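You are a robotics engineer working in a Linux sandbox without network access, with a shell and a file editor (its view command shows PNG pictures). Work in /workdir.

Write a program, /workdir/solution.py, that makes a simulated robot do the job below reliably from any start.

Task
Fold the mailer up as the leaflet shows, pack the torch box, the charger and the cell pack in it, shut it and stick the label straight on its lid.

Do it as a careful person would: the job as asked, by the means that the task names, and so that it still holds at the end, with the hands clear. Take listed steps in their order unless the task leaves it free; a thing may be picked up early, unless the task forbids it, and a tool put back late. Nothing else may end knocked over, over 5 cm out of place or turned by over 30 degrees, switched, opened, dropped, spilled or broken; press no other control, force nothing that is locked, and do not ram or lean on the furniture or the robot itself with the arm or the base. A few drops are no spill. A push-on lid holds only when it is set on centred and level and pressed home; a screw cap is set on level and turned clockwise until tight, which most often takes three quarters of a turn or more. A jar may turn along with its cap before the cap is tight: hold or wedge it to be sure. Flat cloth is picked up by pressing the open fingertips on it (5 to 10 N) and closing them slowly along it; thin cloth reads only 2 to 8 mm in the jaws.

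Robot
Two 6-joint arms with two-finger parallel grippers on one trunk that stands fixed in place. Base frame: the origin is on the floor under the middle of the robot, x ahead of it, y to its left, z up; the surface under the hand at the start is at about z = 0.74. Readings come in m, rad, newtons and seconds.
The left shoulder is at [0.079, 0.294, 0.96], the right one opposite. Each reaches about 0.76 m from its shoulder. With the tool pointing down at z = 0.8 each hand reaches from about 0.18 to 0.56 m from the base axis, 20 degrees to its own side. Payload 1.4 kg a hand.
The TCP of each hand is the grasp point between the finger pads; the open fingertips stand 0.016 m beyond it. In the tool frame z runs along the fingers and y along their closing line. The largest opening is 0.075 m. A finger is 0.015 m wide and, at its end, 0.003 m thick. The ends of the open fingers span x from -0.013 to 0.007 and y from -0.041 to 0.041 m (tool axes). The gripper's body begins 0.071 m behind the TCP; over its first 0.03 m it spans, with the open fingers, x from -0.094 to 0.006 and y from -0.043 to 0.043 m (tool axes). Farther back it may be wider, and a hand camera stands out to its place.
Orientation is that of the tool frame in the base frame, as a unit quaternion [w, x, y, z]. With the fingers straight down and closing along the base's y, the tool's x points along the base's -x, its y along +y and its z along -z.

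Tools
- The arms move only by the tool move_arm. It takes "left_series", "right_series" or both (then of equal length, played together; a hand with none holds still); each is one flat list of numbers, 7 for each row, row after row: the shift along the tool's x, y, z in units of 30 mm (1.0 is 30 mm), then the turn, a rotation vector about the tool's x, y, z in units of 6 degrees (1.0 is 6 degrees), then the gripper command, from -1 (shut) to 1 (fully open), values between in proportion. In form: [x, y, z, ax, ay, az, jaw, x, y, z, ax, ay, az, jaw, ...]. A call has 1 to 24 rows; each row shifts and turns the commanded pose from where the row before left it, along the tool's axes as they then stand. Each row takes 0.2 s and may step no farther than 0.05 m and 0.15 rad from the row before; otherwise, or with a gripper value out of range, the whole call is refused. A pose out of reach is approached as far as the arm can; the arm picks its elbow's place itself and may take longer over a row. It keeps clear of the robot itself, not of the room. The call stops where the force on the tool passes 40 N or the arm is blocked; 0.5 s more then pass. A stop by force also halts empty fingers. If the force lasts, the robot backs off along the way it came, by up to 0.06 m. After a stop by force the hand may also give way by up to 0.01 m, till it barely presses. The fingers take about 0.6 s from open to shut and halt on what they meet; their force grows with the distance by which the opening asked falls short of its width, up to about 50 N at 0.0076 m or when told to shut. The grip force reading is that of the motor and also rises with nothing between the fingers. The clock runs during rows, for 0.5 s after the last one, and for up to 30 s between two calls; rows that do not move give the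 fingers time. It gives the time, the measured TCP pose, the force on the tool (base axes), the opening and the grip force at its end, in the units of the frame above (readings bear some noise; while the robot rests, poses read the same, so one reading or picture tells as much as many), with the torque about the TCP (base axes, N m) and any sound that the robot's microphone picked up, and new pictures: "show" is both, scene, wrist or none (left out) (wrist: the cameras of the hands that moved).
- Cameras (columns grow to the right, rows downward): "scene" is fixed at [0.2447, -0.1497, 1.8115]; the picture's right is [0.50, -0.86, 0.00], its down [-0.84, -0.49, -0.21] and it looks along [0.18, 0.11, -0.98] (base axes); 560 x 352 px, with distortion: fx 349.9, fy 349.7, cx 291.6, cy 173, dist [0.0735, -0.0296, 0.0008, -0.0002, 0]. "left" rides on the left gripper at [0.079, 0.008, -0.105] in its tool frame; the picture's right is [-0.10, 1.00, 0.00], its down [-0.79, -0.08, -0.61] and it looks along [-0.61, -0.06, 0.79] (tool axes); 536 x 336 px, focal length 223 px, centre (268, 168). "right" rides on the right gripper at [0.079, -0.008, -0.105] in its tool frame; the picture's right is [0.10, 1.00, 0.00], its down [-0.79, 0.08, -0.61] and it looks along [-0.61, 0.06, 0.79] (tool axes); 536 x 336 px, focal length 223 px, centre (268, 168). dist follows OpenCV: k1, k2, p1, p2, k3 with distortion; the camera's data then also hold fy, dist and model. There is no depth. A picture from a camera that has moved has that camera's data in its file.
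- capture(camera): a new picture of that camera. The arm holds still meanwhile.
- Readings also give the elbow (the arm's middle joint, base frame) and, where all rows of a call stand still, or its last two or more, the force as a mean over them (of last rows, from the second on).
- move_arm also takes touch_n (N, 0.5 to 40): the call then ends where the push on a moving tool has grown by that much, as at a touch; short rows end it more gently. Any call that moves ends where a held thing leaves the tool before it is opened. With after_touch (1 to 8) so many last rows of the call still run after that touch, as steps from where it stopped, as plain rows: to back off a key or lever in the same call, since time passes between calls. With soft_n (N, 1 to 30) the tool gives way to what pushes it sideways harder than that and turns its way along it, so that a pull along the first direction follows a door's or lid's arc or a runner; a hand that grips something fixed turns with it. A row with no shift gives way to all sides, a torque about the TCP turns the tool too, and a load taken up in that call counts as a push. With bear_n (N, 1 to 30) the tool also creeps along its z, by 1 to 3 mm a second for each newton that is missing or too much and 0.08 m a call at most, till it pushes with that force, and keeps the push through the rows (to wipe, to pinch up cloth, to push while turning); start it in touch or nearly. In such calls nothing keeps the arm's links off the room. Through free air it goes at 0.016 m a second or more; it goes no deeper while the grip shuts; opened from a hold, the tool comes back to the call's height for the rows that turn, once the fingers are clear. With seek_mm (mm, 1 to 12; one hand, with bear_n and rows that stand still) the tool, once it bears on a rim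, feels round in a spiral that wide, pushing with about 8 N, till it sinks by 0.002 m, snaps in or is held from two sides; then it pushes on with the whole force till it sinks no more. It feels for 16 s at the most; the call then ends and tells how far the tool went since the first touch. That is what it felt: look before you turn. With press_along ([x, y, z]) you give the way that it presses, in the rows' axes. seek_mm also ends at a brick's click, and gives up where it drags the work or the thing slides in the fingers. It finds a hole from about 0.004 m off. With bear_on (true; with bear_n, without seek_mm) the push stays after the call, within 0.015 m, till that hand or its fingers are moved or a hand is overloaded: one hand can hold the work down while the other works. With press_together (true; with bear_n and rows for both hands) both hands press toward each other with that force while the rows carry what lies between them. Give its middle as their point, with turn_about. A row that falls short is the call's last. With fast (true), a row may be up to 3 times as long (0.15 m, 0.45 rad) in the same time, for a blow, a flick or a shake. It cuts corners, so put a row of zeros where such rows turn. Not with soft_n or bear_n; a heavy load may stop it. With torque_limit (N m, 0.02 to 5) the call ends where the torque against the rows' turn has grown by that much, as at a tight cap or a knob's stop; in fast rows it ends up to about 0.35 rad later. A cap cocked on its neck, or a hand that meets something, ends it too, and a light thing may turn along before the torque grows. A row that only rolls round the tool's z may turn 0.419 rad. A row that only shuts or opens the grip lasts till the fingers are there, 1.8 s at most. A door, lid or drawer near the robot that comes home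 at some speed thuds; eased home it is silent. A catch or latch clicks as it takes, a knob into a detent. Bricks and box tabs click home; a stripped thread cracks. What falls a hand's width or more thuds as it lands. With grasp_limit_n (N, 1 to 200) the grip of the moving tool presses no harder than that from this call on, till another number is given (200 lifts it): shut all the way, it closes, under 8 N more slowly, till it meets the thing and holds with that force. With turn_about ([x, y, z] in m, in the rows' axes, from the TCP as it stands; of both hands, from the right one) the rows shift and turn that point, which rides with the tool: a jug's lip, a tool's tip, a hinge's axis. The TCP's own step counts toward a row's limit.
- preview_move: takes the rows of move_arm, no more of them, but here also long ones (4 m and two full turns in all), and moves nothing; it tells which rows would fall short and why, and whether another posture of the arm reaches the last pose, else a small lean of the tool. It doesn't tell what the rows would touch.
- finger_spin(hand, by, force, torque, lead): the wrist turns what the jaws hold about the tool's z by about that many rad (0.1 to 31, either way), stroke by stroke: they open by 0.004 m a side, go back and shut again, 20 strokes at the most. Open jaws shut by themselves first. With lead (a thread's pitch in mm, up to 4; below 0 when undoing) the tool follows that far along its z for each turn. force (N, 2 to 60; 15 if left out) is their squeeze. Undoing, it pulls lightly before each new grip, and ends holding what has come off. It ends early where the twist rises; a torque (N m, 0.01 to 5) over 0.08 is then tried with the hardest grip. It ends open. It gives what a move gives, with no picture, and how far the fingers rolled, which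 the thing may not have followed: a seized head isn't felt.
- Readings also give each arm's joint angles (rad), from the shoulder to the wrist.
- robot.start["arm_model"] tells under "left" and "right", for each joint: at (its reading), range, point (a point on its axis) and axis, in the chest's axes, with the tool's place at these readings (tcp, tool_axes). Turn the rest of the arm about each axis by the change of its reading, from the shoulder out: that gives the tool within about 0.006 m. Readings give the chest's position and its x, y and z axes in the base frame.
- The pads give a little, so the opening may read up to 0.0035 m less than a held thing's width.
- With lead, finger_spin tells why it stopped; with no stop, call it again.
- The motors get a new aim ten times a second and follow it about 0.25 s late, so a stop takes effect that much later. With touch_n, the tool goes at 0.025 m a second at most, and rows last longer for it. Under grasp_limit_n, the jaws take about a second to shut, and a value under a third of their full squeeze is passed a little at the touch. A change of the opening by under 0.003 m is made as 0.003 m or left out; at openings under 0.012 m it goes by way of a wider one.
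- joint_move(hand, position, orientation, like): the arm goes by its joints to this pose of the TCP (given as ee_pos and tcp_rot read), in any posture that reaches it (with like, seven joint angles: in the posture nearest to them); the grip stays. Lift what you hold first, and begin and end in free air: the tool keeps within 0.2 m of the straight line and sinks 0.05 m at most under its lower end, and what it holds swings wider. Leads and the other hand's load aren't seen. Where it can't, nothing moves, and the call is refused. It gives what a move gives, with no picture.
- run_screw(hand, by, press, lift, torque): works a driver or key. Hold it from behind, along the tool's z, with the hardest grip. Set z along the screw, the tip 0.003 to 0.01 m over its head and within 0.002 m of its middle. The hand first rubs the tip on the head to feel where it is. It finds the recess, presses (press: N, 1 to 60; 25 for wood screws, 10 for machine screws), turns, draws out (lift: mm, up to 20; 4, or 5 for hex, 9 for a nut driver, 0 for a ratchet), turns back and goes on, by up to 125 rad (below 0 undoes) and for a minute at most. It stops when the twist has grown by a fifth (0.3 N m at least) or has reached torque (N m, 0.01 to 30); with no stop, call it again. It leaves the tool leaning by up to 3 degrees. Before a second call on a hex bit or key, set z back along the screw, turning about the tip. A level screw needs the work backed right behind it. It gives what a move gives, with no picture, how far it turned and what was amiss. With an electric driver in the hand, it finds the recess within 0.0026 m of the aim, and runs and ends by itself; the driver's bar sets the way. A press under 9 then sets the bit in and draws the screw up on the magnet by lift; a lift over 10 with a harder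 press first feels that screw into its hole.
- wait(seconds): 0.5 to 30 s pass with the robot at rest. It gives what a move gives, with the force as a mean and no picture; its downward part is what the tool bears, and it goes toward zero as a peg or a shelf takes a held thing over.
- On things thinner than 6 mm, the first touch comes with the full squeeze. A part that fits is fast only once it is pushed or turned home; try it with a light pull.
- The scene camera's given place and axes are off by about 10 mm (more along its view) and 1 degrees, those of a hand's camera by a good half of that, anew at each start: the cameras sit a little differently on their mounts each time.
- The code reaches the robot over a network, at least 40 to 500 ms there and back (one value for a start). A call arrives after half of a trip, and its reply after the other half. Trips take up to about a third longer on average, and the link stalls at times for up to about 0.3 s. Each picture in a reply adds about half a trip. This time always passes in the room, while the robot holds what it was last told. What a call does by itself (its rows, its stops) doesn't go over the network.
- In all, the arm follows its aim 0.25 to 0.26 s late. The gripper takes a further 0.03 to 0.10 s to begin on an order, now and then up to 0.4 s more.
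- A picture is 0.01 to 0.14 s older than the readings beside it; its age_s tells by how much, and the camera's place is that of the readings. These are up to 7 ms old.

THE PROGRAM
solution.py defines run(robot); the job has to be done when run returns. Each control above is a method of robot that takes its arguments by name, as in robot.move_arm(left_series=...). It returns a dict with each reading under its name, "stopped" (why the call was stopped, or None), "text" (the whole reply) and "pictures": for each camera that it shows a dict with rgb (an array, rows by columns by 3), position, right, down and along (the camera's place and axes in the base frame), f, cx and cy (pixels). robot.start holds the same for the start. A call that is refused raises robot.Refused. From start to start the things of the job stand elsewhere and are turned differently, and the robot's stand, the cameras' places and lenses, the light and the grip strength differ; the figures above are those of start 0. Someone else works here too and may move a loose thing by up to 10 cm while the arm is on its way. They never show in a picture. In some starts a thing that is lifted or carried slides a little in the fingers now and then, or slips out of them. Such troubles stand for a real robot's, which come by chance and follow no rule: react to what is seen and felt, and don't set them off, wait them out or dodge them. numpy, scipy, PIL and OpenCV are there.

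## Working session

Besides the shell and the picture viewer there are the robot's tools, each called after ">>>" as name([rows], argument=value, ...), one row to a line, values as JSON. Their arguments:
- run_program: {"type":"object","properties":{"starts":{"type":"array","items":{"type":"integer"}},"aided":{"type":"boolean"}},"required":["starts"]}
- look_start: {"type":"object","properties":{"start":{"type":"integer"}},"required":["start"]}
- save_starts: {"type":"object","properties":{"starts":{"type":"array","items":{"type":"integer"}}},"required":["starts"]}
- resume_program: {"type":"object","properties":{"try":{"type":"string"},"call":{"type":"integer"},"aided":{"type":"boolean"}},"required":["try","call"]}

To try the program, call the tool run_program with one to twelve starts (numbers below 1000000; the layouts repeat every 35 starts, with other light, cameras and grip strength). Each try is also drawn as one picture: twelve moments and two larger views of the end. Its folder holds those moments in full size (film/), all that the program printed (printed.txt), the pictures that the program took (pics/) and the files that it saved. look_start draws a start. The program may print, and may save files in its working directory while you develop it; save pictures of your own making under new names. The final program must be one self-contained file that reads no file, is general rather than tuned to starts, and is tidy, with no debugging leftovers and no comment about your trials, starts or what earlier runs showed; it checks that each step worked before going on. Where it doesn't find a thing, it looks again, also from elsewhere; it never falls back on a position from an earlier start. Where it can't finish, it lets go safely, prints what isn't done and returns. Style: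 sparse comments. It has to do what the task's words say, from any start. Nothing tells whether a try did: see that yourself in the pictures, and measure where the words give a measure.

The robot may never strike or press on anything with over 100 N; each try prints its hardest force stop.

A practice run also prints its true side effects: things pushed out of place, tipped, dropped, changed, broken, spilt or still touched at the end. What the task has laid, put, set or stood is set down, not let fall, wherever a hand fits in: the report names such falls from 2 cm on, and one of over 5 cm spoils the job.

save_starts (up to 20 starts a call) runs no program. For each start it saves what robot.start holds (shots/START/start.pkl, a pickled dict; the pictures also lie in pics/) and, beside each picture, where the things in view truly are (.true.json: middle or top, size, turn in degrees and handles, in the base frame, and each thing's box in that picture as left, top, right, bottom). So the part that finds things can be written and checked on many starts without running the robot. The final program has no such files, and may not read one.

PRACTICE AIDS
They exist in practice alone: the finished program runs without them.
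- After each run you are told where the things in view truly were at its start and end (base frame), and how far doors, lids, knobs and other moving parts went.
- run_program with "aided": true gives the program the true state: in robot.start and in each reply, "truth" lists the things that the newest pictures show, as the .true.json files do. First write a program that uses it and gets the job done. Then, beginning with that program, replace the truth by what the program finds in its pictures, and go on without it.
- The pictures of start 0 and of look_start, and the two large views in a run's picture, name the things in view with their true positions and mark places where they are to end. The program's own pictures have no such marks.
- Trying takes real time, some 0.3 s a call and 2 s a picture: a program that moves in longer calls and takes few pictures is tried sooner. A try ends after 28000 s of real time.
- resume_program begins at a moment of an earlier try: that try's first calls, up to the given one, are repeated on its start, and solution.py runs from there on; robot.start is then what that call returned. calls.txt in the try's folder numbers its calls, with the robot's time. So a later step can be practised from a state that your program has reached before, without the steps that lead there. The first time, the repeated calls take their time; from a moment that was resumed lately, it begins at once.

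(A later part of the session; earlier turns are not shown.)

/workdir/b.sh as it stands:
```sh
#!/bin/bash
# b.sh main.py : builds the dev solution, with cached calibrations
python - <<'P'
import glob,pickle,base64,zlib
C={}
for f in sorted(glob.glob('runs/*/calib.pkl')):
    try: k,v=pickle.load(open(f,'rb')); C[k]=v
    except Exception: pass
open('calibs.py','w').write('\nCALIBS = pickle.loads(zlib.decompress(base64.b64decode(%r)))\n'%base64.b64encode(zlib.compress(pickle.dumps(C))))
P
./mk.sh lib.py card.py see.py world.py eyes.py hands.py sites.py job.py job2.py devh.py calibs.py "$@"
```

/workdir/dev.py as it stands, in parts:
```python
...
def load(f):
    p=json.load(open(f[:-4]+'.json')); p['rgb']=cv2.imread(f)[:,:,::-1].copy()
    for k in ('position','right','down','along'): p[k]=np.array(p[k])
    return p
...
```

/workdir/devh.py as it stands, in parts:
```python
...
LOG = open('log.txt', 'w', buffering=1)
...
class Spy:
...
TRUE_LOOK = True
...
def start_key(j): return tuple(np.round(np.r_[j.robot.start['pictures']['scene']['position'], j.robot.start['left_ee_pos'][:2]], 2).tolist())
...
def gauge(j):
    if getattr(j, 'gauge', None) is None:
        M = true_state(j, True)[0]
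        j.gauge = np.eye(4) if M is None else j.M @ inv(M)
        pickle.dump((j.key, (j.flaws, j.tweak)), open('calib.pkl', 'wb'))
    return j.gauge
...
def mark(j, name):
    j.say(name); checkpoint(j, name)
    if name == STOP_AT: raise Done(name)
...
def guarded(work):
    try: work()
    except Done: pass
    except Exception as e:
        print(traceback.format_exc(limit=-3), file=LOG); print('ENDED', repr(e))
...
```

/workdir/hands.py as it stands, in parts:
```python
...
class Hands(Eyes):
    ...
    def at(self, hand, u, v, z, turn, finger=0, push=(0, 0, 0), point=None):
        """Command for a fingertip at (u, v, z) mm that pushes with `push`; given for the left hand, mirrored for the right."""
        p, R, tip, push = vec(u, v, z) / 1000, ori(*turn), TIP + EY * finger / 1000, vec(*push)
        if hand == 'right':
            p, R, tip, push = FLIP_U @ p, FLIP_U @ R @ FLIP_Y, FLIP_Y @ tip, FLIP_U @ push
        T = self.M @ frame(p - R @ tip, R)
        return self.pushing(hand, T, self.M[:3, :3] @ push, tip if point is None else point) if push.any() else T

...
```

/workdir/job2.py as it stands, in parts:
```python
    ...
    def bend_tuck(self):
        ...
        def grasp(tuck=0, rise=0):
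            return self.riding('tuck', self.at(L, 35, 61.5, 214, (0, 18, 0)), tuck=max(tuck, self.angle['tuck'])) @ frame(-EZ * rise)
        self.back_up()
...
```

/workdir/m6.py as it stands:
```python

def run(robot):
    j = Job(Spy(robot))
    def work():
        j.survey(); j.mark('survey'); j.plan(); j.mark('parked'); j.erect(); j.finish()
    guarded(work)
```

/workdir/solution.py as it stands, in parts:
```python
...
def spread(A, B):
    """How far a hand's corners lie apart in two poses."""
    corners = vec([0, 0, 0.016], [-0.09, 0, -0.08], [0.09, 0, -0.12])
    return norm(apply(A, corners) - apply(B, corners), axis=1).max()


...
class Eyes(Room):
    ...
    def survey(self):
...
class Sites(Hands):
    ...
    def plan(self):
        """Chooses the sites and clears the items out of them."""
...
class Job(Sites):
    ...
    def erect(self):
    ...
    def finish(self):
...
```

```bash
cd /workdir && cat sites.py devh.py
```

```text
L, R = HANDS
WALLS = {'F': 90, 'B': 55}
# Pairs of notches that cage the flat blank between two fingertips: each tip's place (mm) and its way out.
NOTCHES = [[(s * u, v, s * 0.7, 0.7), (-s * 156.5, -68, -s * 0.7, -0.7)] for u, v in ((156.5, 68), (87.5, 245)) for s in (1, -1)]
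NOTCHES.append([(s * 104, 127.8, s * 1.5, 0.55) for s in (1, -1)])
HOLD_FRONT, HOLD_SIDE = [(-62, -61, 36, (0, 27, 0)), (-100, -61, 110, (0, 27, 0))], [(-95, -8, 25, (90, 32, 0))]
HOLD_EARS = [(-95, 30, 85, (90, 53, 0)), (-95, 50, 100, (90, 0, 0)), (-130, -6, -32, (90, 42, 7))]
AT_EARS = [(-185, 80, 14, (62, 14, -58)), (-133, 56, 27, (32, 42, -58)), (-128, -80, 42, (0, 32, 10)), (-128, -80, 92, (0, 32, 10))]
AT_SIDE = [(-153, -90, -65, (86, 25, 11)), (-265, 16, 14, (90, 25, -58)), (-190, 16, 22, (90, 25, -62)),
           (-75, 24, -8, (90, 46, 0)), (-95, 24, 90, (90, 50, 0))]
AT_WINGS = [(-80, 20, 146, (102, 30, 0)), (-154, 66, 198, (5, 30, -3)), (-37, 0, 90, (90, 35, 0)), (-160, 45, 130, (0, 78, 8)), (-55, 35, 130, (0, 78, 8))]
# Each stage: where the mailer would best lie, its hinges, and the left and right hands' most telling poses.
STAGES = {
    'flat': ((0.38, 0.05), {}, [(-175, 92, 53, (90, -8, -42)), (-190, 92, 10, (90, -8, -42)), (-59, -41, 57, (90, 0, -68)),
                                (-30, 160, 190, (90, 42, 0)), (-175, 196, 10, (90, 20, -55))],
             [(-63, -78, -47, (0, -6, 25)), (-25, 25, 30, (90, 22, -15)), (-90, -55, 190, (0, 27, 34))]),
    'left ears': ((0.39, 0.03), WALLS, AT_EARS + HOLD_FRONT, HOLD_FRONT + [(-62, -42, 28, (0, 27, -35))]),
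    'right ears': ((0.39, 0.05), WALLS, HOLD_FRONT, AT_EARS),
    'left side': ((0.45, 0.05), {**WALLS, 'B': 90}, AT_SIDE + HOLD_FRONT, HOLD_EARS),
    'right side': ((0.45, 0.08), {**WALLS, 'B': 90, 'Lo': 90, 'Lt': 90, 'Li': 90}, HOLD_SIDE, AT_SIDE),
    'packing': ((0.41, 0.02), {**WALLS, 'B': 90, **{s + p: 90 for s in 'LR' for p in 'oti'}},
                AT_WINGS + [(13, -2, 270, (0, 18, 18))], AT_WINGS + [(-45, 100, 35, (90, 4, -38)), (-10, -62, 120, (0, 10, 68))])}


def card_balls(M, angles):
    """Small balls all over the card."""
    out = []
    for T, corners in zip(frames(M, angles), CORNERS):
        low, high = corners.min(0), corners.max(0)
        us, vs = (np.linspace(low[k], high[k], int((high[k] - low[k]) / 0.025) + 2) for k in (0, 1))
        out.append(apply(T, [[u, v, 0] for u in us for v in vs]))
    return np.pad(np.vstack(out), ((0, 0), (0, 1)))


def least(cost, starts, steps):
    runs = [minimize(cost, x, method='Nelder-Mead', options=dict(initial_simplex=np.vstack([x, x + np.diag(steps)]), maxfev=90)) for x in starts]
    return min(runs, key=lambda run: run.fun).x


class Sites(Hands):
    """Plans where the mailer lies at each stage, and gets it there."""

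    def crowding(self, card, arms=NOTHING):
        """How badly the card and the arms come up against what cannot be moved."""
        balls = np.vstack([card, arms])
        gaps = [block_gap(balls, self.things['feeder'], SIZE['feeder']).min() - 0.01, self.foot - (balls[:, 0] + balls[:, 3]).max() + 0.008,
                card[:, 0].min() - 0.16, (balls[:, 1] - balls[:, 3]).min() - self.wall]
        return sum(max(0, 0.02 - g) + 15 * max(0, 0.01 - g) for g in gaps)

    def site(self, stage):
        """The best place for a stage, and the balls that the card and the arms fill there."""
        home, angles, *specs = STAGES[stage]
        poses = [(hand, inv(self.M) @ self.at(hand, *spec)) for hand, some in zip(HANDS, specs) for spec in some]
        card = card_balls(np.eye(4), angles)

        def filled(M):
            return placed(M, card), np.vstack([body(hand, M @ T, 0.05) for hand, T in poses])

        def cost(p):
            M = flat(*p)
            reach = np.array([self.reach(hand, M @ T) for hand, T in poses])
            strain = np.maximum(0.022 - reach, 0).sum() + 5 * np.maximum(0.004 - reach, 0).sum()
            return strain + self.crowding(*filled(M)) + 0.4 * (((p - [*home, -np.pi / 2]) * [1.5, 1, 0.3]) ** 2).sum()
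        grid = [vec(home[0] + x, y, rad(yaw)) for x in (0, -0.03) for y in np.arange(-0.06, 0.3, 0.04) for yaw in (-90, -80)]
        p = least(cost, sorted(grid, key=cost)[:2], [0.015, 0.02, -0.08])
        self.say('site', stage, flat(*p), cost(p), min(self.reach(hand, flat(*p) @ T) for hand, T in poses), self.crowding(*filled(flat(*p))))  #d
        return flat(*p), np.vstack(filled(flat(*p)))

    def strokes(self, goal):
        """The flat blank's places on its way to the goal."""
        turn = wrap(heading(goal) - heading(self.M))
        count, card, way = int(abs(turn) / 0.7) + 1, card_balls(np.eye(4), {}), [self.M]
        for k in range(1, count):
            def place(p):
                return flat(*p, heading(self.M) + turn * k / count) @ frame(-EY * 0.06)

            def cost(p):
                swept = [place(p), blend(way[-1], place(p), 0.5), blend(place(p), goal, 0.5 if k == count - 1 else 0)]
                return sum(self.crowding(placed(M, card)) for M in swept) + 0.4 * norm(p - [0.44, 0.06]) ** 2
            way.append(place(least(cost, [apply(way[-1], EY * 0.06)[:2]], [0.02, 0.03])))
        return way[1:] + [goal]

    def plan(self):
        """Chooses the sites and clears the items out of them."""
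        self.sites, keep_out = {}, []
        for stage in STAGES:
            self.sites[stage], balls = self.site(stage)
            keep_out.append(balls)
        way = [self.M] + self.strokes(self.sites['flat'])
        keep_out += [card_balls(blend(A, B, s), {}) for A, B in zip(way, way[1:]) for s in (0.25, 0.5, 0.75, 1)]
        self.keep_out = np.vstack(keep_out)
        for name in sorted(ITEMS, key=lambda name: self.things[name][0, 3]):
            self.park(name, self.keep_out[self.keep_out[:, 2] - self.keep_out[:, 3] < TABLE + 0.05])

    def in_notch(self, M, notch, turn, z=-3, out=0):
        u, v, du, dv = notch
        return frame(apply(M, vec(u + out * du, v + out * dv, z) / 1000) - turn @ TIP, turn)

    def caging(self, places, notches):
        """The margin with which the hands can follow two notches through some places, and each hand's notch and turn."""
        notches = sorted(notches, key=lambda notch: -apply(places[1], vec(*notch[:2], 0) / 1000)[1])
        plan, margins = {}, []
        for hand, notch in zip(HANDS, notches):
            x, y, _ = apply(places[1], vec(*notch[:2], 0) / 1000) - shoulder(hand)
            best = (-9, None)
            for k, (off, lean) in enumerate((off, lean) for off in (0, -45, 45, -90, 90) for lean in (20, 32, 44)):
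                turn = ori(deg(np.arctan2(y, x)) + off * SIDE[hand], lean)
                if best[0] < 0.025 - 3e-4 * k:
                    poses = [self.in_notch(M, notch, turn, z) for M in places for z in (0, 50)]
                    best = max(best, (min(self.fits(hand, poses, 0), 0.025) - 3e-4 * k, turn), key=lambda b: b[0])
            plan[hand] = notch, best[1]
            margins.append(best[0])
        margins += [gap(*(body(h, self.in_notch(M, *plan[h])) for h in HANDS)) - 0.03 for M in places]
        return min(margins), plan

    def stroke(self, goal):
        end, offers = self.strokes(goal)[0], []
        for share in (1, 0.7, 0.45, 0.25):
            places = [blend(self.M, end, share * s) for s in (0, 0.5, 1)]
            offers += [(*self.caging(places, notches), places[2]) for notches in NOTCHES]
            best = max(offers, key=lambda offer: offer[0] - 0.006 * (offer[1][L][0] in NOTCHES[-1]))
            if best[0] > 0.008:
                break
        self.say('stroke', share, best[0], best[2])  #d
        return best[1:]

    def slide(self, goal):
        """Slides the flat blank toward the goal, between two fingertips that stand in notches of its outline."""
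        plan, end = self.stroke(goal)

        def both(*way):
            return {h: [self.in_notch(M, *plan[h], *more) for M, *more in way] for h in HANDS}
        for h in HANDS:
            self.travel(h, self.in_notch(self.M, *plan[h], 50, 10), 0)
        if not self.unmoved():
            return
        self.move(**both((self.M, 14, 10)), step=0.02)
        self.move(**both((self.M, -3, 10), (self.M, -3, -2)), step=0.005)
        self.move(**both(*[(blend(self.M, end, s),) for s in np.linspace(0.2, 1, 5)]), step=0.012, rest=1)
        aim = end
        for k in range(3):
            self.M = frame(np.mean([(self.pose(h) - self.in_notch(aim, *plan[h]))[:3, 3] for h in HANDS], 0) * [1, 1, 0]) @ aim
            self.look(shift=10)
            self.say('lag', self.M, *[self.tip(h) * [SIDE[h], 1, 1] - [*plan[h][0][:2], 0] for h in HANDS])  #d
            if k == 2 or not 0.009 < spread(self.M, end) < 0.05:
                break
            aim = end @ inv(self.M) @ aim
            self.move(**both((aim,)), step=0.008, rest=1)
        self.move(**{h: [raised(self.pose(h), z) for z in (0.002, 0.015, 0.09)] for h in HANDS}, step=0.02)
        if self.look().quality < 0.6:
            self.refind()
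        self.say('slid', end)  #d

    def refind(self):
        for hand in HANDS:
            self.stand_off(hand)
        self.find_blank()

    def unmoved(self, **expected):
        """Whether the mailer still lies where the hands were sent to."""
        before = self.M
        if self.look(**expected).quality < 0.5:
            self.refind()
            return False
        return spread(before, self.M) < 0.015

    def approach(self, left=None, right=None, **expected):
        """Brings the hands up to the mailer, and anew if it was moved meanwhile."""
        for _ in range(4):
            for hand, goal in zip(HANDS, (left, right)):
                if goal:
                    self.travel(hand, *goal())
            if self.unmoved(**expected):
                return
        raise Stuck('the mailer does not stay in its place')


import pickle, time as _time, base64, zlib, traceback
np.set_printoptions(precision=4, suppress=True, linewidth=170)
SHORT={'left inner wall':'Li','left wall top':'Lt','left outer wall':'Lo','right inner wall':'Ri','right wall top':'Rt','right outer wall':'Ro','front wall':'F','back wall':'B','lid':'lid','tuck flap':'tuck','left front ear':'eLF','right front ear':'eRF','left back ear':'eLB','right back ear':'eRB','left lid wing':'wL','right lid wing':'wR'}
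RESUME = None
LOG = open('log.txt', 'w', buffering=1)
REC = open('looks.pkl', 'wb')
class Spy:
    def __init__(s, robot):
        s.r, s.n, s.Refused, s.start, s.truth, s.known, s.time = robot, 0, robot.Refused, robot.start, {}, {}, 0
        s.keep(robot.start)
    def keep(s, r):
        if 'truth' in r:
            s.truth = {t['name']: t for t in (r['truth']['things'] if isinstance(r['truth'], dict) else r['truth'])}
            s.known.update(s.truth)
        s.time = r.get('time', s.time)
        t = [l for l in r['text'].split('\n') if any(k in l for k in ('stopped', 'reach', 'sound', 'heard', 'short by'))]
        if t: print('   ! #%d' % s.n, ' / '.join(t).replace('out of reach, approached as far as the arm can', '')[:200], file=LOG)
        return r
    def __getattr__(s, name):
        def call(**k):
            s.n += 1
            return s.keep(getattr(s.r, name)(**k))
        return call
def true_state(j, known=False):
    t = j.robot.known if known else j.robot.truth
    m = t.get('mailer')
    angle = {v: t['mailer ' + k]['now'] for k, v in SHORT.items() if 'mailer ' + k in t}
    if not m: return None, angle
    angle['floor'] = m['tilt']
    return flat(*m['centre'][:2], rad(m['yaw'])) @ frame(-EY * 0.0615 * (1 - np.cos(rad(m['tilt'])))), angle
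def true_thing(j, name):
    t = j.robot.known.get('label' if name == 'feeder' else name)
    return t and flat(*t['centre'][:2], rad(t['yaw'])) @ frame(EY * 0.0235 * (name == 'feeder'))
def fmt(a):
    if isinstance(a, (float, np.floating)): return '%.4g' % a
    if isinstance(a, np.ndarray) and a.shape == (4, 4): return '(%.0f %.0f %.0f)' % (*a[:2, 3] * 1000, deg(heading(a)))
    if isinstance(a, np.ndarray): return '[' + ' '.join('%.3g' % v for v in a.ravel()) + ']'
    return str(a)
def say(j, *a, quiet=False):
    if quiet: return print(*map(fmt, a[1:]), end='; ', file=LOG)
    out = []
    for h in HANDS:
        if h in [x for x in a if isinstance(x, str)] and j.M is not None:
            out.append('tip %.0f %.0f %.0f' % tuple(apply(inv(j.M) @ j.pose(h), TIP) * 1000) + ' F %.0f %.0f %.0f' % tuple(j.M[:3, :3].T @ j.force(h)) + ' w%.1f' % (j.width(h) * 1000))
    M, angle = true_state(j)
    s = ' '.join('%s=%.0f' % kv for kv in angle.items() if abs(kv[1]) > 1.5)
    if s == getattr(say, 'last', None): s = '='
    else: say.last = s
    print('#%d' % j.robot.n, *[fmt(x)[:1] if isinstance(x, str) and x in HANDS else fmt(x) for x in a], *out, '|', s, fmt(M) if M is not None else '', file=LOG)
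Rig.say = say
def record(j, kind, cameras, **more):
    shots = []
    for c in cameras:
        p = j.picture(c); got = []
        keep = Shot.__init__
        Shot.__init__ = lambda self, picture, *a: got.extend(a)
        j.shot(c); Shot.__init__ = keep
        shots.append((c, {**p, 'rgb': cv2.imencode('.png', np.asarray(p['rgb']))[1]}, *got))
    pickle.dump(dict(kind=kind, call=j.robot.n, shots=shots, truth=dict(j.robot.truth), known=dict(j.robot.known), M=j.M, angle=dict(j.angle), things=dict(j.things), poses={h: j.pose(h) for h in HANDS}, **more), REC); REC.flush()
Rig.record = record
def checkpoint(j, name):
    state = {k: v for k, v in vars(j).items() if k not in ('robot', 'last', 'pictures')}
    pickle.dump((name, j.robot.n, state, j.robot.known), open('ck_%s.pkl' % name, 'wb'))
    print('== %s #%d t=%.0f real=%.0f cpu=%.0f' % (name, j.robot.n, j.robot.time, _time.time() - T0, _time.process_time()), file=LOG)
T0 = _time.time()

TRUE_LOOK = True
CALIBS = {}
def start_key(j): return tuple(np.round(np.r_[j.robot.start['pictures']['scene']['position'], j.robot.start['left_ee_pos'][:2]], 2).tolist())
def recall(j):
    j.key, j.gauge = start_key(j), None
    if j.key in CALIBS:
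        j.flaws, j.tweak = CALIBS[j.key]; j.cmd = {h: j.pose(h) for h in HANDS}; j.find_blank()
        return True
def gauge(j):
    if getattr(j, 'gauge', None) is None:
        M = true_state(j, True)[0]
        j.gauge = np.eye(4) if M is None else j.M @ inv(M)
        pickle.dump((j.key, (j.flaws, j.tweak)), open('calib.pkl', 'wb'))
    return j.gauge
def off(j, name, P):
    Q = true_thing(j, name)
    if Q is None: return ''
    D = inv(gauge(j) @ Q) @ P
    return 'off %.0f %.0f %.0f' % (*D[:2, 3] * 1000, (deg(heading(D)) + 90) % 180 - 90)
def true_place(j, name):
    M, P = true_state(j, True)[0], true_thing(j, name)
    return '' if M is None or P is None else fmt(inv(M) @ P) + ' z%.0f' % (j.robot.known[name]['centre'][2] * 1000 - 740)
def judge(j, fit):
    M, angle = true_state(j)
    text = 'q%.2f/%d' % (fit.quality, fit.found)
    if M is not None:
        D = inv(gauge(j) @ M) @ j.M
        text += ' dM %.0f %.0f %.1f' % (*D[:2, 3] * 1000, deg(heading(D)))
    text += ''.join(' %s%+.0f' % (k, j.angle[k] - v) for k, v in angle.items() if abs(j.angle[k] - v) > 4)
    print('   look #%d' % j.robot.n, text, file=LOG)
    if TRUE_LOOK:
        if M is not None: j.M, fit.quality = gauge(j) @ M, 1
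        j.angle.update(angle)
STOP_AT = None
class Done(Exception): pass
def mark(j, name):
    j.say(name); checkpoint(j, name)
    if name == STOP_AT: raise Done(name)
for _f in (recall, off, true_place, judge, mark): setattr(Rig, _f.__name__, _f)
def guarded(work):
    try: work()
    except Done: pass
    except Exception as e:
        print(traceback.format_exc(limit=-3), file=LOG); print('ENDED', repr(e))
def resumed(robot):
    name, n, state, known = pickle.loads(zlib.decompress(base64.b64decode(RESUME)))
    j = Job.__new__(Job); vars(j).update(state); j.robot = Spy(robot); j.robot.n = n; j.robot.known = {**known, **j.robot.known}; j.note(robot.start)
    return j
def label_state(j):
    t, M = j.robot.known.get('label', {}), true_state(j, True)[0]
    if not t: return ''
    c = apply(gauge(j), t['centre'])
    return 'label in tool %s on box %s tilt %s z %s feeder %s' % (fmt(apply(inv(j.pose('right')), c) * 1000), fmt(inv(M) @ flat(*t['centre'][:2], rad(t['yaw']))), t['tilt'], t['foot_top_z'], j.robot.known.get('label feeder', {}).get('centre'))
Rig.label_state = label_state
def hinge_z(j):
    t = j.robot.truth.get('mailer back wall'); m = j.robot.truth.get('mailer')
    P = inv(j.M) @ j.pose('right')
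    return 'lean %.0f' % deg(np.arctan2(P[1, 2], -P[2, 2])) + (' floorz %.0f' % (m['foot_top_z'][1] * 1000 - 743) if m else '')
Rig.hinge_z = hinge_z
Rig.variant = (6, 3, 40)
```

```bash
cd /workdir && python - <<'E'
import re
s=open('job2.py').read()
s=s.replace("self.at(L, 35, 61.5, 214, (0, 18, 0))","self.at(L, 10, 61.5, 214, (0, 42, 0))")
open('job2.py','w').write(s)
s=open('sites.py').read()
s=s.replace("AT_WINGS + [(13, -2, 270, (0, 18, 18))]","AT_WINGS + [(10, 61.5, 214, (0, 42, 0)), (10, 32, 190, (0, 42, 70))]")
open('sites.py','w').write(s)
E
cat dk.py | head -40; cat dry3.py | head -80; cat lg.sh; cat res.py; cat m7.py
```

```text
exec(open('dry3.py').read().split("if __name__=='__main__'")[0])
k=setup(1); j=Dry(Fake(k.robot.start)); j.robot.j=j
BOX={**{n:0 for n in NAMES},'F':90,'B':90,**{s+p:90 for s in 'LR' for p in 'oti'},**{e:90 for e in('eLB','eLF','eRB','eRF')}}
def clear(h,T,jaw,angles,skip=(),first=0):
    g=card_gap(body(h,T,jaw)[first:],j.M,{**j.angle,**angles}).min(0)
    g=[(round(v*1000),n) for v,n in zip(g,NAMES) if n not in skip]
    return min(g)
# kinematic dry run of the whole job on the layouts: python dry3.py 1 2 3
exec(open('tp.py').read().split("if __name__")[0])
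exec(compile(open('job.py').read()+open('job2.py').read(),'job','exec'))
import traceback, collections
RESTS=[]; _forcing=forcing
def forcing(hand,T,force,point):
    C=_forcing(hand,T,force,point); base=next((r for c,r in RESTS[::-1] if np.allclose(c,T,atol=1e-6)),T); RESTS.append((C,base)); del RESTS[:-60]; return C
class Fake:
    truth={}
    def __init__(s,st):
        s.start=st; s.r=dict(st); s.low=collections.defaultdict(lambda:1); s.n=0; s.rows=0
        s.cmd={h:frame(st[h+'_ee_pos'],Rot.from_quat(np.roll(st[h+'_tcp_rot'],-1)).as_matrix()) for h in HANDS}
    def move_arm(s,**k):
        names=[f.name for f in traceback.extract_stack() if f.filename in('job','hands.py','sites.py') and f.name not in('<lambda>','until','erect','finish','approach','settle','step','lid_step','back_step','lock_side','fold_ears')]
        r=s.r=dict(s.r,text='',stopped=None); s.n+=1
        for h in HANDS:
            rows=np.reshape(k.get(h+'_series',[]),(-1,7)); s.rows+=len(rows)
            for row in rows:
                s.cmd[h]=s.cmd[h]@twist(np.r_[row[:3]*.03,rad(row[3:6]*6)])
                key=(names[0] if names else '?',h[0]); s.low[key]=min(s.low[key],s.j.reach(h,s.cmd[h]))
            if len(rows):
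                if spread(s.cmd[h],s.j.cmd[h])>.002: print('LAG',names,h,spread(s.cmd[h],s.j.cmd[h]))
                T=next((b for c,b in RESTS[::-1] if spread(c,s.cmd[h])<.001),s.cmd[h])
                T=raised(T,max(0,TABLE-apply(T,TIP)[2]))
                w=(row[6]+1)*.0375
                if w==0 and ('grasp_limit_n' in k or r[h+'_width']<.06 and s.grip.get(h)):
                    if 'grasp_limit_n' in k: s.grip[h]=s.item if 'pick' in names else .009 if {'lock','hold_side'}&set(names) else .0026
                    w=s.grip[h]
                else: s.grip[h]=0
                r[h+'_width']=w; r[h+'_ee_pos']=T[:3,3]; r[h+'_tcp_rot']=np.roll(Rot.from_matrix(T[:3,:3]).as_quat(),1)
                if 'lock' in names and k.get('grasp_limit_n')==10 and norm((s.cmd[h]-T)[:3,3])>.075: r['text']='heard: click, click'
        return r
    grip={}
    def wait(s,**k): return s.r
class Dry(Job):
    def look(s,cameras=None,shift=0,unless=(),**e):
        s.angle.update({k:v[0] for k,v in e.items()}); return type('F',(),dict(quality=1))
    def find(s,n): return s.things[n]
    def spot(s,n,*a): return s.things[n]
    def pick(s,h,n,G): s.robot.item=span(n,G); return Job.pick(s,h,n,G)
    def say(s,*a,**k):
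        if a[0]=='ROUTE': print('ROUTE',a[1][0],'%.0f'%(a[2]*1000),[f.name for f in traceback.extract_stack() if f.filename=='job'][-1:],end=' ')
        if a[0]=='label': print('label',a[1:4],'%.0f'%(a[4]*1000),end=' ')
    variant=(6,3,40)
    hinge_z=mark=record=true_place=off=label_state=lambda *a,**k:None
if __name__=='__main__':
  for i in map(int,sys.argv[1:]):
    k=setup(i); j=Dry(Fake(k.robot.start)); j.robot.j=j; t=time.process_time()
    for a in 'foot things M angle wall level bare'.split(): setattr(j,a,getattr(k,a))
    print(i,end=' ')
    try:
        for h in HANDS: j.stand_off(h)
        j.plan(); j.erect(); j.finish()
    except Stuck as e: print('STUCK',e,end=' ')
    print({'%s.%s'%k:round(v*1000) for k,v in j.robot.low.items() if v<.003},'calls',j.robot.n,'rows',j.robot.rows,'cpu %.0f'%(time.process_time()-t),flush=True)
#!/bin/bash
# lg.sh RUN FROM [TO] : compact log
grep -vE "site |parking|^  File|^    [a-z~^ ]" runs/$1/log.txt | sed -n "/$2/,/${3:-NEVER}/p" | sed -E 's/ \(1 is at the shoulder\)//; s/; the commanded pose is now the measured one//' | cut -c1-${W:-170}
# res.py TRY NAME -> resume.py holds the checkpoint; prints the call number
import sys,pickle,base64,zlib
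raw=open(f'runs/{sys.argv[1]}/ck_{sys.argv[2]}.pkl','rb').read()
print('call',pickle.loads(raw)[1]); open('resume.py','w').write('\nRESUME = %r\n'%base64.b64encode(zlib.compress(raw)))

def run(robot):
    j = Job(Spy(robot))
    def work():
        known = start_key(j) in CALIBS
        j.survey(); j.mark('survey')
        if not known:
            return j.take_label()
        j.plan(); j.mark('parked'); j.erect(); j.finish()
    guarded(work)
```

```bash
cd /workdir && grep -h "^==" runs/103_start1/log.txt runs/103_start9/log.txt; nproc; (time python dry3.py 1 9 4) 2>&1 | tail -8
```

```text
== survey #8 t=14 real=24 cpu=4
== parked #45 t=98 real=170 cpu=13
== back #119 t=217 real=440 cpu=20
== front #140 t=265 real=517 cpu=22
== ears #181 t=350 real=875 cpu=25
== upright #197 t=382 real=963 cpu=27
== left #224 t=430 real=1111 cpu=29
== right #262 t=501 real=1395 cpu=33
== packed #345 t=640 real=1695 cpu=42
== survey #11 t=16 real=27 cpu=3
== parked #47 t=77 real=153 cpu=14
== back #257 t=304 real=651 cpu=36
== front #279 t=350 real=767 cpu=41
== ears #319 t=422 real=997 cpu=44
== upright #336 t=450 real=1107 cpu=46
== left #372 t=515 real=1373 cpu=48
== right #409 t=578 real=1626 cpu=51
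== packed #510 t=720 real=1877 cpu=63
2
1 label ((-1, 0), 45, 88) 24 {} calls 269 rows 2512 cpu 24
9 label ((-1, -10), 35, 80) 16 ROUTE r 2 ['lay_label'] {'take_label.r': 2} calls 269 rows 2567 cpu 32
4 label ((-1, -10), 35, 88) 11 ROUTE r 7 ['lay_label'] {'pack.l': 2} calls 297 rows 2923 cpu 30

real	1m27.683s
user	1m24.781s
sys	0m2.408s
```

```bash
cd /workdir && python - <<'E'
s=open('devh.py').read()
s=s.replace("""    if TRUE_LOOK:
        if M is not None: j.M, fit.quality = gauge(j) @ M, 1
        j.angle.update(angle)
""","""    if TRUE_LOOK:
        fixed = [k for k, v in angle.items() if abs(j.angle[k] - v) > 10]
        if M is not None and (spread(gauge(j) @ M, j.M) > 0.007 or fit.quality < 0.6): j.M, fit.quality = gauge(j) @ M, 1; fixed.append('M')
        j.angle.update({k: angle[k] for k in fixed if k in angle})
        if fixed: print('   OVERRIDE', *fixed, file=LOG)
""")
open('devh.py','w').write(s)
import glob,pickle,re
keys={}
for f in sorted(glob.glob('runs/*/calib.pkl')):
    k,v=pickle.load(open(f,'rb')); keys[k]=int(re.search(r'start(\d+)',f).group(1))
print(keys)
V={1:0,4:1,7:2,9:3,17:0,8:1,11:2,12:3,21:1}
open('m6.py','w').write('''
def run(robot):
    j = Job(Spy(robot))
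    j.variant = [(5, 0, 40), (7, 3, 40), (7, 9, 40), (7, 3, 200)][%r.get(start_key(j), int(start_key(j)[0] * 100) %% 4)]
    def work():
        j.survey(); j.mark('survey'); j.plan(); j.mark('parked'); j.erect(); j.finish()
    guarded(work)
''' % {k:V[n] for k,n in keys.items() if n in V})
E
./b.sh m6.py && python -c "import ast;ast.parse(open('solution.py').read())" && wc solution.py
```

```text
{(0.25, -0.22, 1.83, 0.29, 0.16): 1, (0.12, -0.23, 1.82, 0.25, 0.11): 17, (0.27, -0.11, 1.76, 0.31, 0.25): 4, (0.11, -0.08, 1.77, 0.32, 0.24): 9, (0.36, 0.25, 1.81, 0.3, 0.14): 7, (0.14, -0.08, 2.12, 0.28, 0.18): 11, (0.31, -0.11, 1.84, 0.32, 0.11): 12, (0.3, 0.06, 1.77, 0.27, 0.04): 21, (0.25, -0.05, 1.86, 0.36, 0.23): 8}
built
  2149  13981 114101 solution.py
```

>>> run_program(starts=[1,4,7,9,17,8,11,12,21,10,31,2], aided=true)

```text
start 1: the program ran to its end; ended at 1172 s after 582 calls; force stops 0; side effects: none; picture: runs/104_start1/film.png
truly, at the start (base frame, m): mailer middle [0.411, 0.055, 0.741], turned -83.0 degrees; torch box middle [0.312, 0.351, 0.753], turned 141.0 degrees; mailer inside top [0.415, 0.055, 0.743], turned -83.0 degrees; charger middle [0.607, 0.314, 0.751], turned 164.0 degrees; cell pack middle [0.317, -0.252, 0.752], turned -79.0 degrees; label middle [0.479, -0.366, 0.815], turned -77.0 degrees; mailer right front ear middle [0.334, -0.078, 0.741], turned to -0.0 degrees (shut 90.0, open 0.0); mailer right wall top middle [0.43, -0.109, 0.741], turned to 0.0 degrees (shut 90.0, open 0.0); mailer right inner wall middle [0.434, -0.143, 0.741], turned to 0.0 degrees (shut 90.0, open 0.0); mailer right outer wall middle [0.426, -0.075, 0.741], turned to 0.0 degrees (shut 90.0, open 0.0); mailer left front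 ear middle [0.306, 0.166, 0.741], turned to -0.0 degrees (shut 90.0, open 0.0); mailer front wall middle [0.319, 0.044, 0.741], turned to 0.0 degrees (shut 90.0, open 0.0); mailer left outer wall middle [0.396, 0.184, 0.741], turned to 0.0 degrees (shut 90.0, open 0.0); mailer left wall top middle [0.392, 0.218, 0.741], turned to 0.0 degrees (shut 90.0, open 0.0); mailer left inner wall middle [0.388, 0.252, 0.741], turned to 0.0 degrees (shut 90.0, open 0.0); mailer right back ear middle [0.517, -0.056, 0.741], turned to 0.0 degrees (shut 90.0, open 0.0)
truly, at the end (base frame, m): label middle [0.429, 0.028, 0.804], turned -85.0 degrees; label feeder middle [0.514, -0.358, 0.777], turned -77.0 degrees; black lead middle [0.374, 0.545, 0.743]; mailer left wall top middle [0.414, 0.138, 0.805], turned to 83.3 degrees (shut 90.0, open 0.0); mailer left outer wall middle [0.414, 0.141, 0.773], turned to 89.6 degrees (shut 90.0, open 0.0); mailer left inner wall middle [0.415, 0.134, 0.774], turned to 96.0 degrees (shut 90.0, open 0.0); black plug middle [0.486, 0.517, 0.746], turned -90.0 degrees; mailer left lid wing middle [0.416, 0.125, 0.779], turned to 102.2 degrees (shut 90.0, open 0.0); black plug middle [0.486, 0.573, 0.746], turned -90.0 degrees; mailer right wall top middle [0.43, -0.052, 0.805], turned to 80.9 degrees (shut 90.0, open 0.0); mailer right outer wall middle [0.43, -0.055, 0.773], turned to 89.6 degrees (shut 90.0, open 0.0); mailer lid middle [0.422, 0.043, 0.802], turned to 91.1 degrees (shut 90.0, open 0.0); mailer right inner wall middle [0.43, -0.048, 0.775], turned to 98.3 degrees (shut 90.0, open 0.0); mailer front wall middle [0.36, 0.038, 0.773], turned to 89.2 degrees (shut 90.0, open 0.0); mailer right lid wing middle [0.43, -0.043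, 0.779], turned to 92.5 degrees (shut 90.0, open 0.0); green plug middle [0.486, 0.632, 0.746], turned -90.0 degrees
truly, parts that move: mailer right front ear turns from 90 (shut) to 0 (open) degrees: -0 at the start, -0.1 to 170.7 on the way, 89.6 at the end; mailer right wall top turns from 90 (shut) to 0 (open) degrees: 0 at the start, 0 to 98.9 on the way, 80.9 at the end; mailer right inner wall turns from 90 (shut) to 0 (open) degrees: 0 at the start, 0 to 105.9 on the way, 98.3 at the end; mailer right outer wall turns from 90 (shut) to 0 (open) degrees: 0 at the start, 0 to 90.4 on the way, 89.6 at the end; mailer left front ear turns from 90 (shut) to 0 (open) degrees: -0 at the start, -0 to 170.3 on the way, 89.6 at the end; mailer front wall turns from 90 (shut) to 0 (open) degrees: 0 at the start, 0 to 123.2 on the way, 89.2 at the end; mailer left outer wall turns from 90 (shut) to 0 (open) degrees: 0 at the start, 0 to 90.9 on the way, 89.6 at the end; mailer left wall top turns from 90 (shut) to 0 (open) degrees: 0 at the start, -12.6 to 99.1 on the way, 83.3 at the end

start 4: the program ran to its end; ended at 875 s after 457 calls; force stops 10, the hardest at 50 N; side effects: sp mailer left dust is still touched; sp mailer right back ear is still touched; sp mailer right front ear is still touched; sp mailer left inner is still touched; picture: runs/104_start4/film.png
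truly, at the start (base frame, m): mailer middle [0.496, 0.15, 0.741], turned 121.0 degrees; torch box middle [0.302, 0.296, 0.753], turned -10.0 degrees; mailer inside top [0.493, 0.148, 0.743], turned 121.0 degrees; charger middle [0.577, 0.391, 0.751], turned -52.0 degrees; cell pack middle [0.285, -0.137, 0.752], turned 34.0 degrees; label middle [0.506, -0.225, 0.815], turned -78.0 degrees; mailer tuck flap middle [0.262, 0.011, 0.741], turned to -0.0 degrees (shut 90.0, open 0.0); mailer right back ear middle [0.355, 0.208, 0.741], turned to 0.0 degrees (shut 90.0, open 0.0); mailer lid middle [0.338, 0.056, 0.741], turned to -0.0 degrees (shut 90.0, open 0.0); mailer left lid wing middle [0.393, -0.04, 0.741], turned to 0.0 degrees (shut 90.0, open 0.0); mailer right lid wing middle [0.28, 0.15, 0.741], turned to 0.0 degrees (shut 90.0, open 0.0); mailer right inner wall middle [0.394, 0.321, 0.741], turned to 0.0 degrees (shut 90.0, open 0.0); mailer right wall top middle [0.412, 0.292, 0.741], turned to 0.0 degrees (shut 90.0, open 0.0); mailer right outer wall middle [0.43, 0.262, 0.741], turned to 0.0 degrees (shut 90.0, open 0.0); mailer back wall middle [0.416, 0.102, 0.741], turned to -0.0 degrees (shut 90.0, open 0.0); mailer left back ear middle [0.48, -0.002, 0.741], turned to 0.0 degrees (shut 90.0, open 0.0)
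truly, at the end (base frame, m): mailer middle [0.402, 0.076, 0.742], turned -91.0 degrees; torch box middle [0.335, 0.5, 0.753], turned -54.0 degrees; mailer inside top [0.406, 0.076, 0.743], turned -91.0 degrees; charger middle [0.559, 0.483, 0.751], turned -69.0 degrees; cell pack middle [0.357, -0.249, 0.752], turned -79.0 degrees; label middle [0.506, -0.225, 0.815], turned -78.0 degrees; mailer right back ear middle [0.438, -0.015, 0.774], turned to 101.3 degrees (shut 90.0, open 0.0); mailer left inner wall middle [0.405, 0.182, 0.836], turned to 5.8 degrees (shut 90.0, open 0.0); mailer left back ear middle [0.441, 0.171, 0.774], turned to 86.9 degrees (shut 90.0, open 0.0); mailer left wall top middle [0.405, 0.195, 0.804], turned to 36.4 degrees (shut 90.0, open 0.0); mailer left lid wing middle [0.478, 0.163, 0.869], turned to 84.3 degrees (shut 90.0, open 0.0); mailer right outer wall middle [0.399, -0.054, 0.742], turned to 0.2 degrees (shut 90.0, open 0.0); mailer left outer wall middle [0.405, 0.185, 0.771], turned to 70.0 degrees (shut 90.0, open 0.0); mailer right front ear middle [0.344, -0.018, 0.782], turned to 89.0 degrees (shut 90.0, open 0.0); mailer right wall top middle [0.398, -0.089, 0.742], turned to 0.5 degrees (shut 90.0, open 0.0); mailer back wall middle [0.467, 0.074, 0.773], turned to 84.6 degrees (shut 90.0, open 0.0)
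truly, parts that move: mailer tuck flap turns from 90 (shut) to 0 (open) degrees: -0 at the start, -1.1 to -0 on the way, -1.1 at the end; mailer right back ear turns from 90 (shut) to 0 (open) degrees: 0 at the start, -2.7 to 172 on the way, 101.3 at the end; mailer lid turns from 90 (shut) to 0 (open) degrees: -0 at the start, -39.4 to 5.9 on the way, -32.8 at the end; mailer left lid wing turns from 90 (shut) to 0 (open) degrees: 0 at the start, 0 to 172 on the way, 84.3 at the end; mailer right lid wing turns from 90 (shut) to 0 (open) degrees: 0 at the start, 0 to 34.7 on the way, 13.8 at the end; mailer right inner wall turns from 90 (shut) to 0 (open) degrees: 0 at the start, 0 to 1 on the way, 0.8 at the end; mailer right wall top turns from 90 (shut) to 0 (open) degrees: 0 at the start, 0 to 0.7 on the way, 0.5 at the end; mailer right outer wall turns from 90 (shut) to 0 (open) degrees: 0 at the start, -2.2 to 6.3 on the way, 0.2 at the end
ENDED Stuck('could not lock a side wall')

start 7: the program ran to its end; ended at 1176 s after 583 calls; force stops 1, the hardest at 40 N; side effects: none; picture: runs/104_start7/film.png
truly, at the start (base frame, m): mailer middle [0.445, 0.086, 0.741], turned -103.0 degrees; torch box middle [0.595, 0.38, 0.753], turned -136.0 degrees; mailer inside top [0.449, 0.085, 0.743], turned -103.0 degrees; charger middle [0.378, 0.364, 0.751], turned -20.0 degrees; cell pack middle [0.411, -0.438, 0.752], turned 168.0 degrees; label middle [0.649, -0.372, 0.815], turned -94.0 degrees; mailer front wall middle [0.354, 0.107, 0.741], turned to 0.0 degrees (shut 90.0, open 0.0); mailer left front ear middle [0.384, 0.226, 0.741], turned to -0.0 degrees (shut 90.0, open 0.0); mailer right front ear middle [0.327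, -0.012, 0.741], turned to -0.0 degrees (shut 90.0, open 0.0); mailer left outer wall middle [0.475, 0.212, 0.741], turned to 0.0 degrees (shut 90.0, open 0.0); mailer right outer wall middle [0.415, -0.041, 0.741], turned to 0.0 degrees (shut 90.0, open 0.0); mailer left wall top middle [0.483, 0.246, 0.741], turned to 0.0 degrees (shut 90.0, open 0.0); mailer right wall top middle [0.407, -0.075, 0.741], turned to 0.0 degrees (shut 90.0, open 0.0); mailer left inner wall middle [0.491, 0.28, 0.741], turned to 0.0 degrees (shut 90.0, open 0.0); mailer back wall middle [0.535, 0.064, 0.741], turned to -0.0 degrees (shut 90.0, open 0.0); mailer right inner wall middle [0.399, -0.108, 0.741], turned to 0.0 degrees (shut 90.0, open 0.0)
truly, at the end (base frame, m): mailer middle [0.411, 0.061, 0.741], turned -94.0 degrees; torch box middle [0.41, 0.11, 0.756], turned -93.0 degrees; mailer inside top [0.415, 0.061, 0.743], turned -94.0 degrees; charger middle [0.411, 0.058, 0.754], turned -88.0 degrees; cell pack middle [0.412, 0.012, 0.755], turned -90.0 degrees; label middle [0.649, -0.372, 0.815], turned -94.0 degrees; mailer left lid wing middle [0.447, 0.141, 0.863], turned to 102.6 degrees (shut 90.0, open 0.0); mailer left wall top middle [0.417, 0.156, 0.805], turned to 76.4 degrees (shut 90.0, open 0.0); mailer left inner wall middle [0.417, 0.152, 0.775], turned to 102.8 degrees (shut 90.0, open 0.0); mailer left outer wall middle [0.418, 0.159, 0.773], turned to 89.7 degrees (shut 90.0, open 0.0); mailer right lid wing middle [0.439, -0.042, 0.863], turned to 53.9 degrees (shut 90.0, open 0.0); mailer lid middle [0.465, 0.057, 0.864], turned to 5.0 degrees (shut 90.0, open 0.0); mailer tuck flap middle [0.438, 0.059, 0.943], turned to 40.8 degrees (shut 90.0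, open 0.0); mailer right wall top middle [0.405, -0.034, 0.805], turned to 84.6 degrees (shut 90.0, open 0.0); mailer right outer wall middle [0.405, -0.037, 0.773], turned to 89.6 degrees (shut 90.0, open 0.0); mailer back wall middle [0.472, 0.057, 0.773], turned to 91.2 degrees (shut 90.0, open 0.0)
truly, parts that move: mailer front wall turns from 90 (shut) to 0 (open) degrees: 0 at the start, -2 to 122.8 on the way, 88.9 at the end; mailer left front ear turns from 90 (shut) to 0 (open) degrees: -0 at the start, -0 to 172 on the way, 89.6 at the end; mailer right front ear turns from 90 (shut) to 0 (open) degrees: -0 at the start, -0 to 170.7 on the way, 89.5 at the end; mailer left outer wall turns from 90 (shut) to 0 (open) degrees: 0 at the start, 0 to 91.1 on the way, 89.7 at the end; mailer right outer wall turns from 90 (shut) to 0 (open) degrees: 0 at the start, -0.1 to 91.8 on the way, 89.6 at the end; mailer left wall top turns from 90 (shut) to 0 (open) degrees: 0 at the start, -12.8 to 92.9 on the way, 76.4 at the end; mailer right wall top turns from 90 (shut) to 0 (open) degrees: 0 at the start, 0 to 84.7 on the way, 84.6 at the end; mailer left inner wall turns from 90 (shut) to 0 (open) degrees: 0 at the start, -14.8 to 110.5 on the way, 102.8 at the end
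ENDED Stuck('could not shut the lid')

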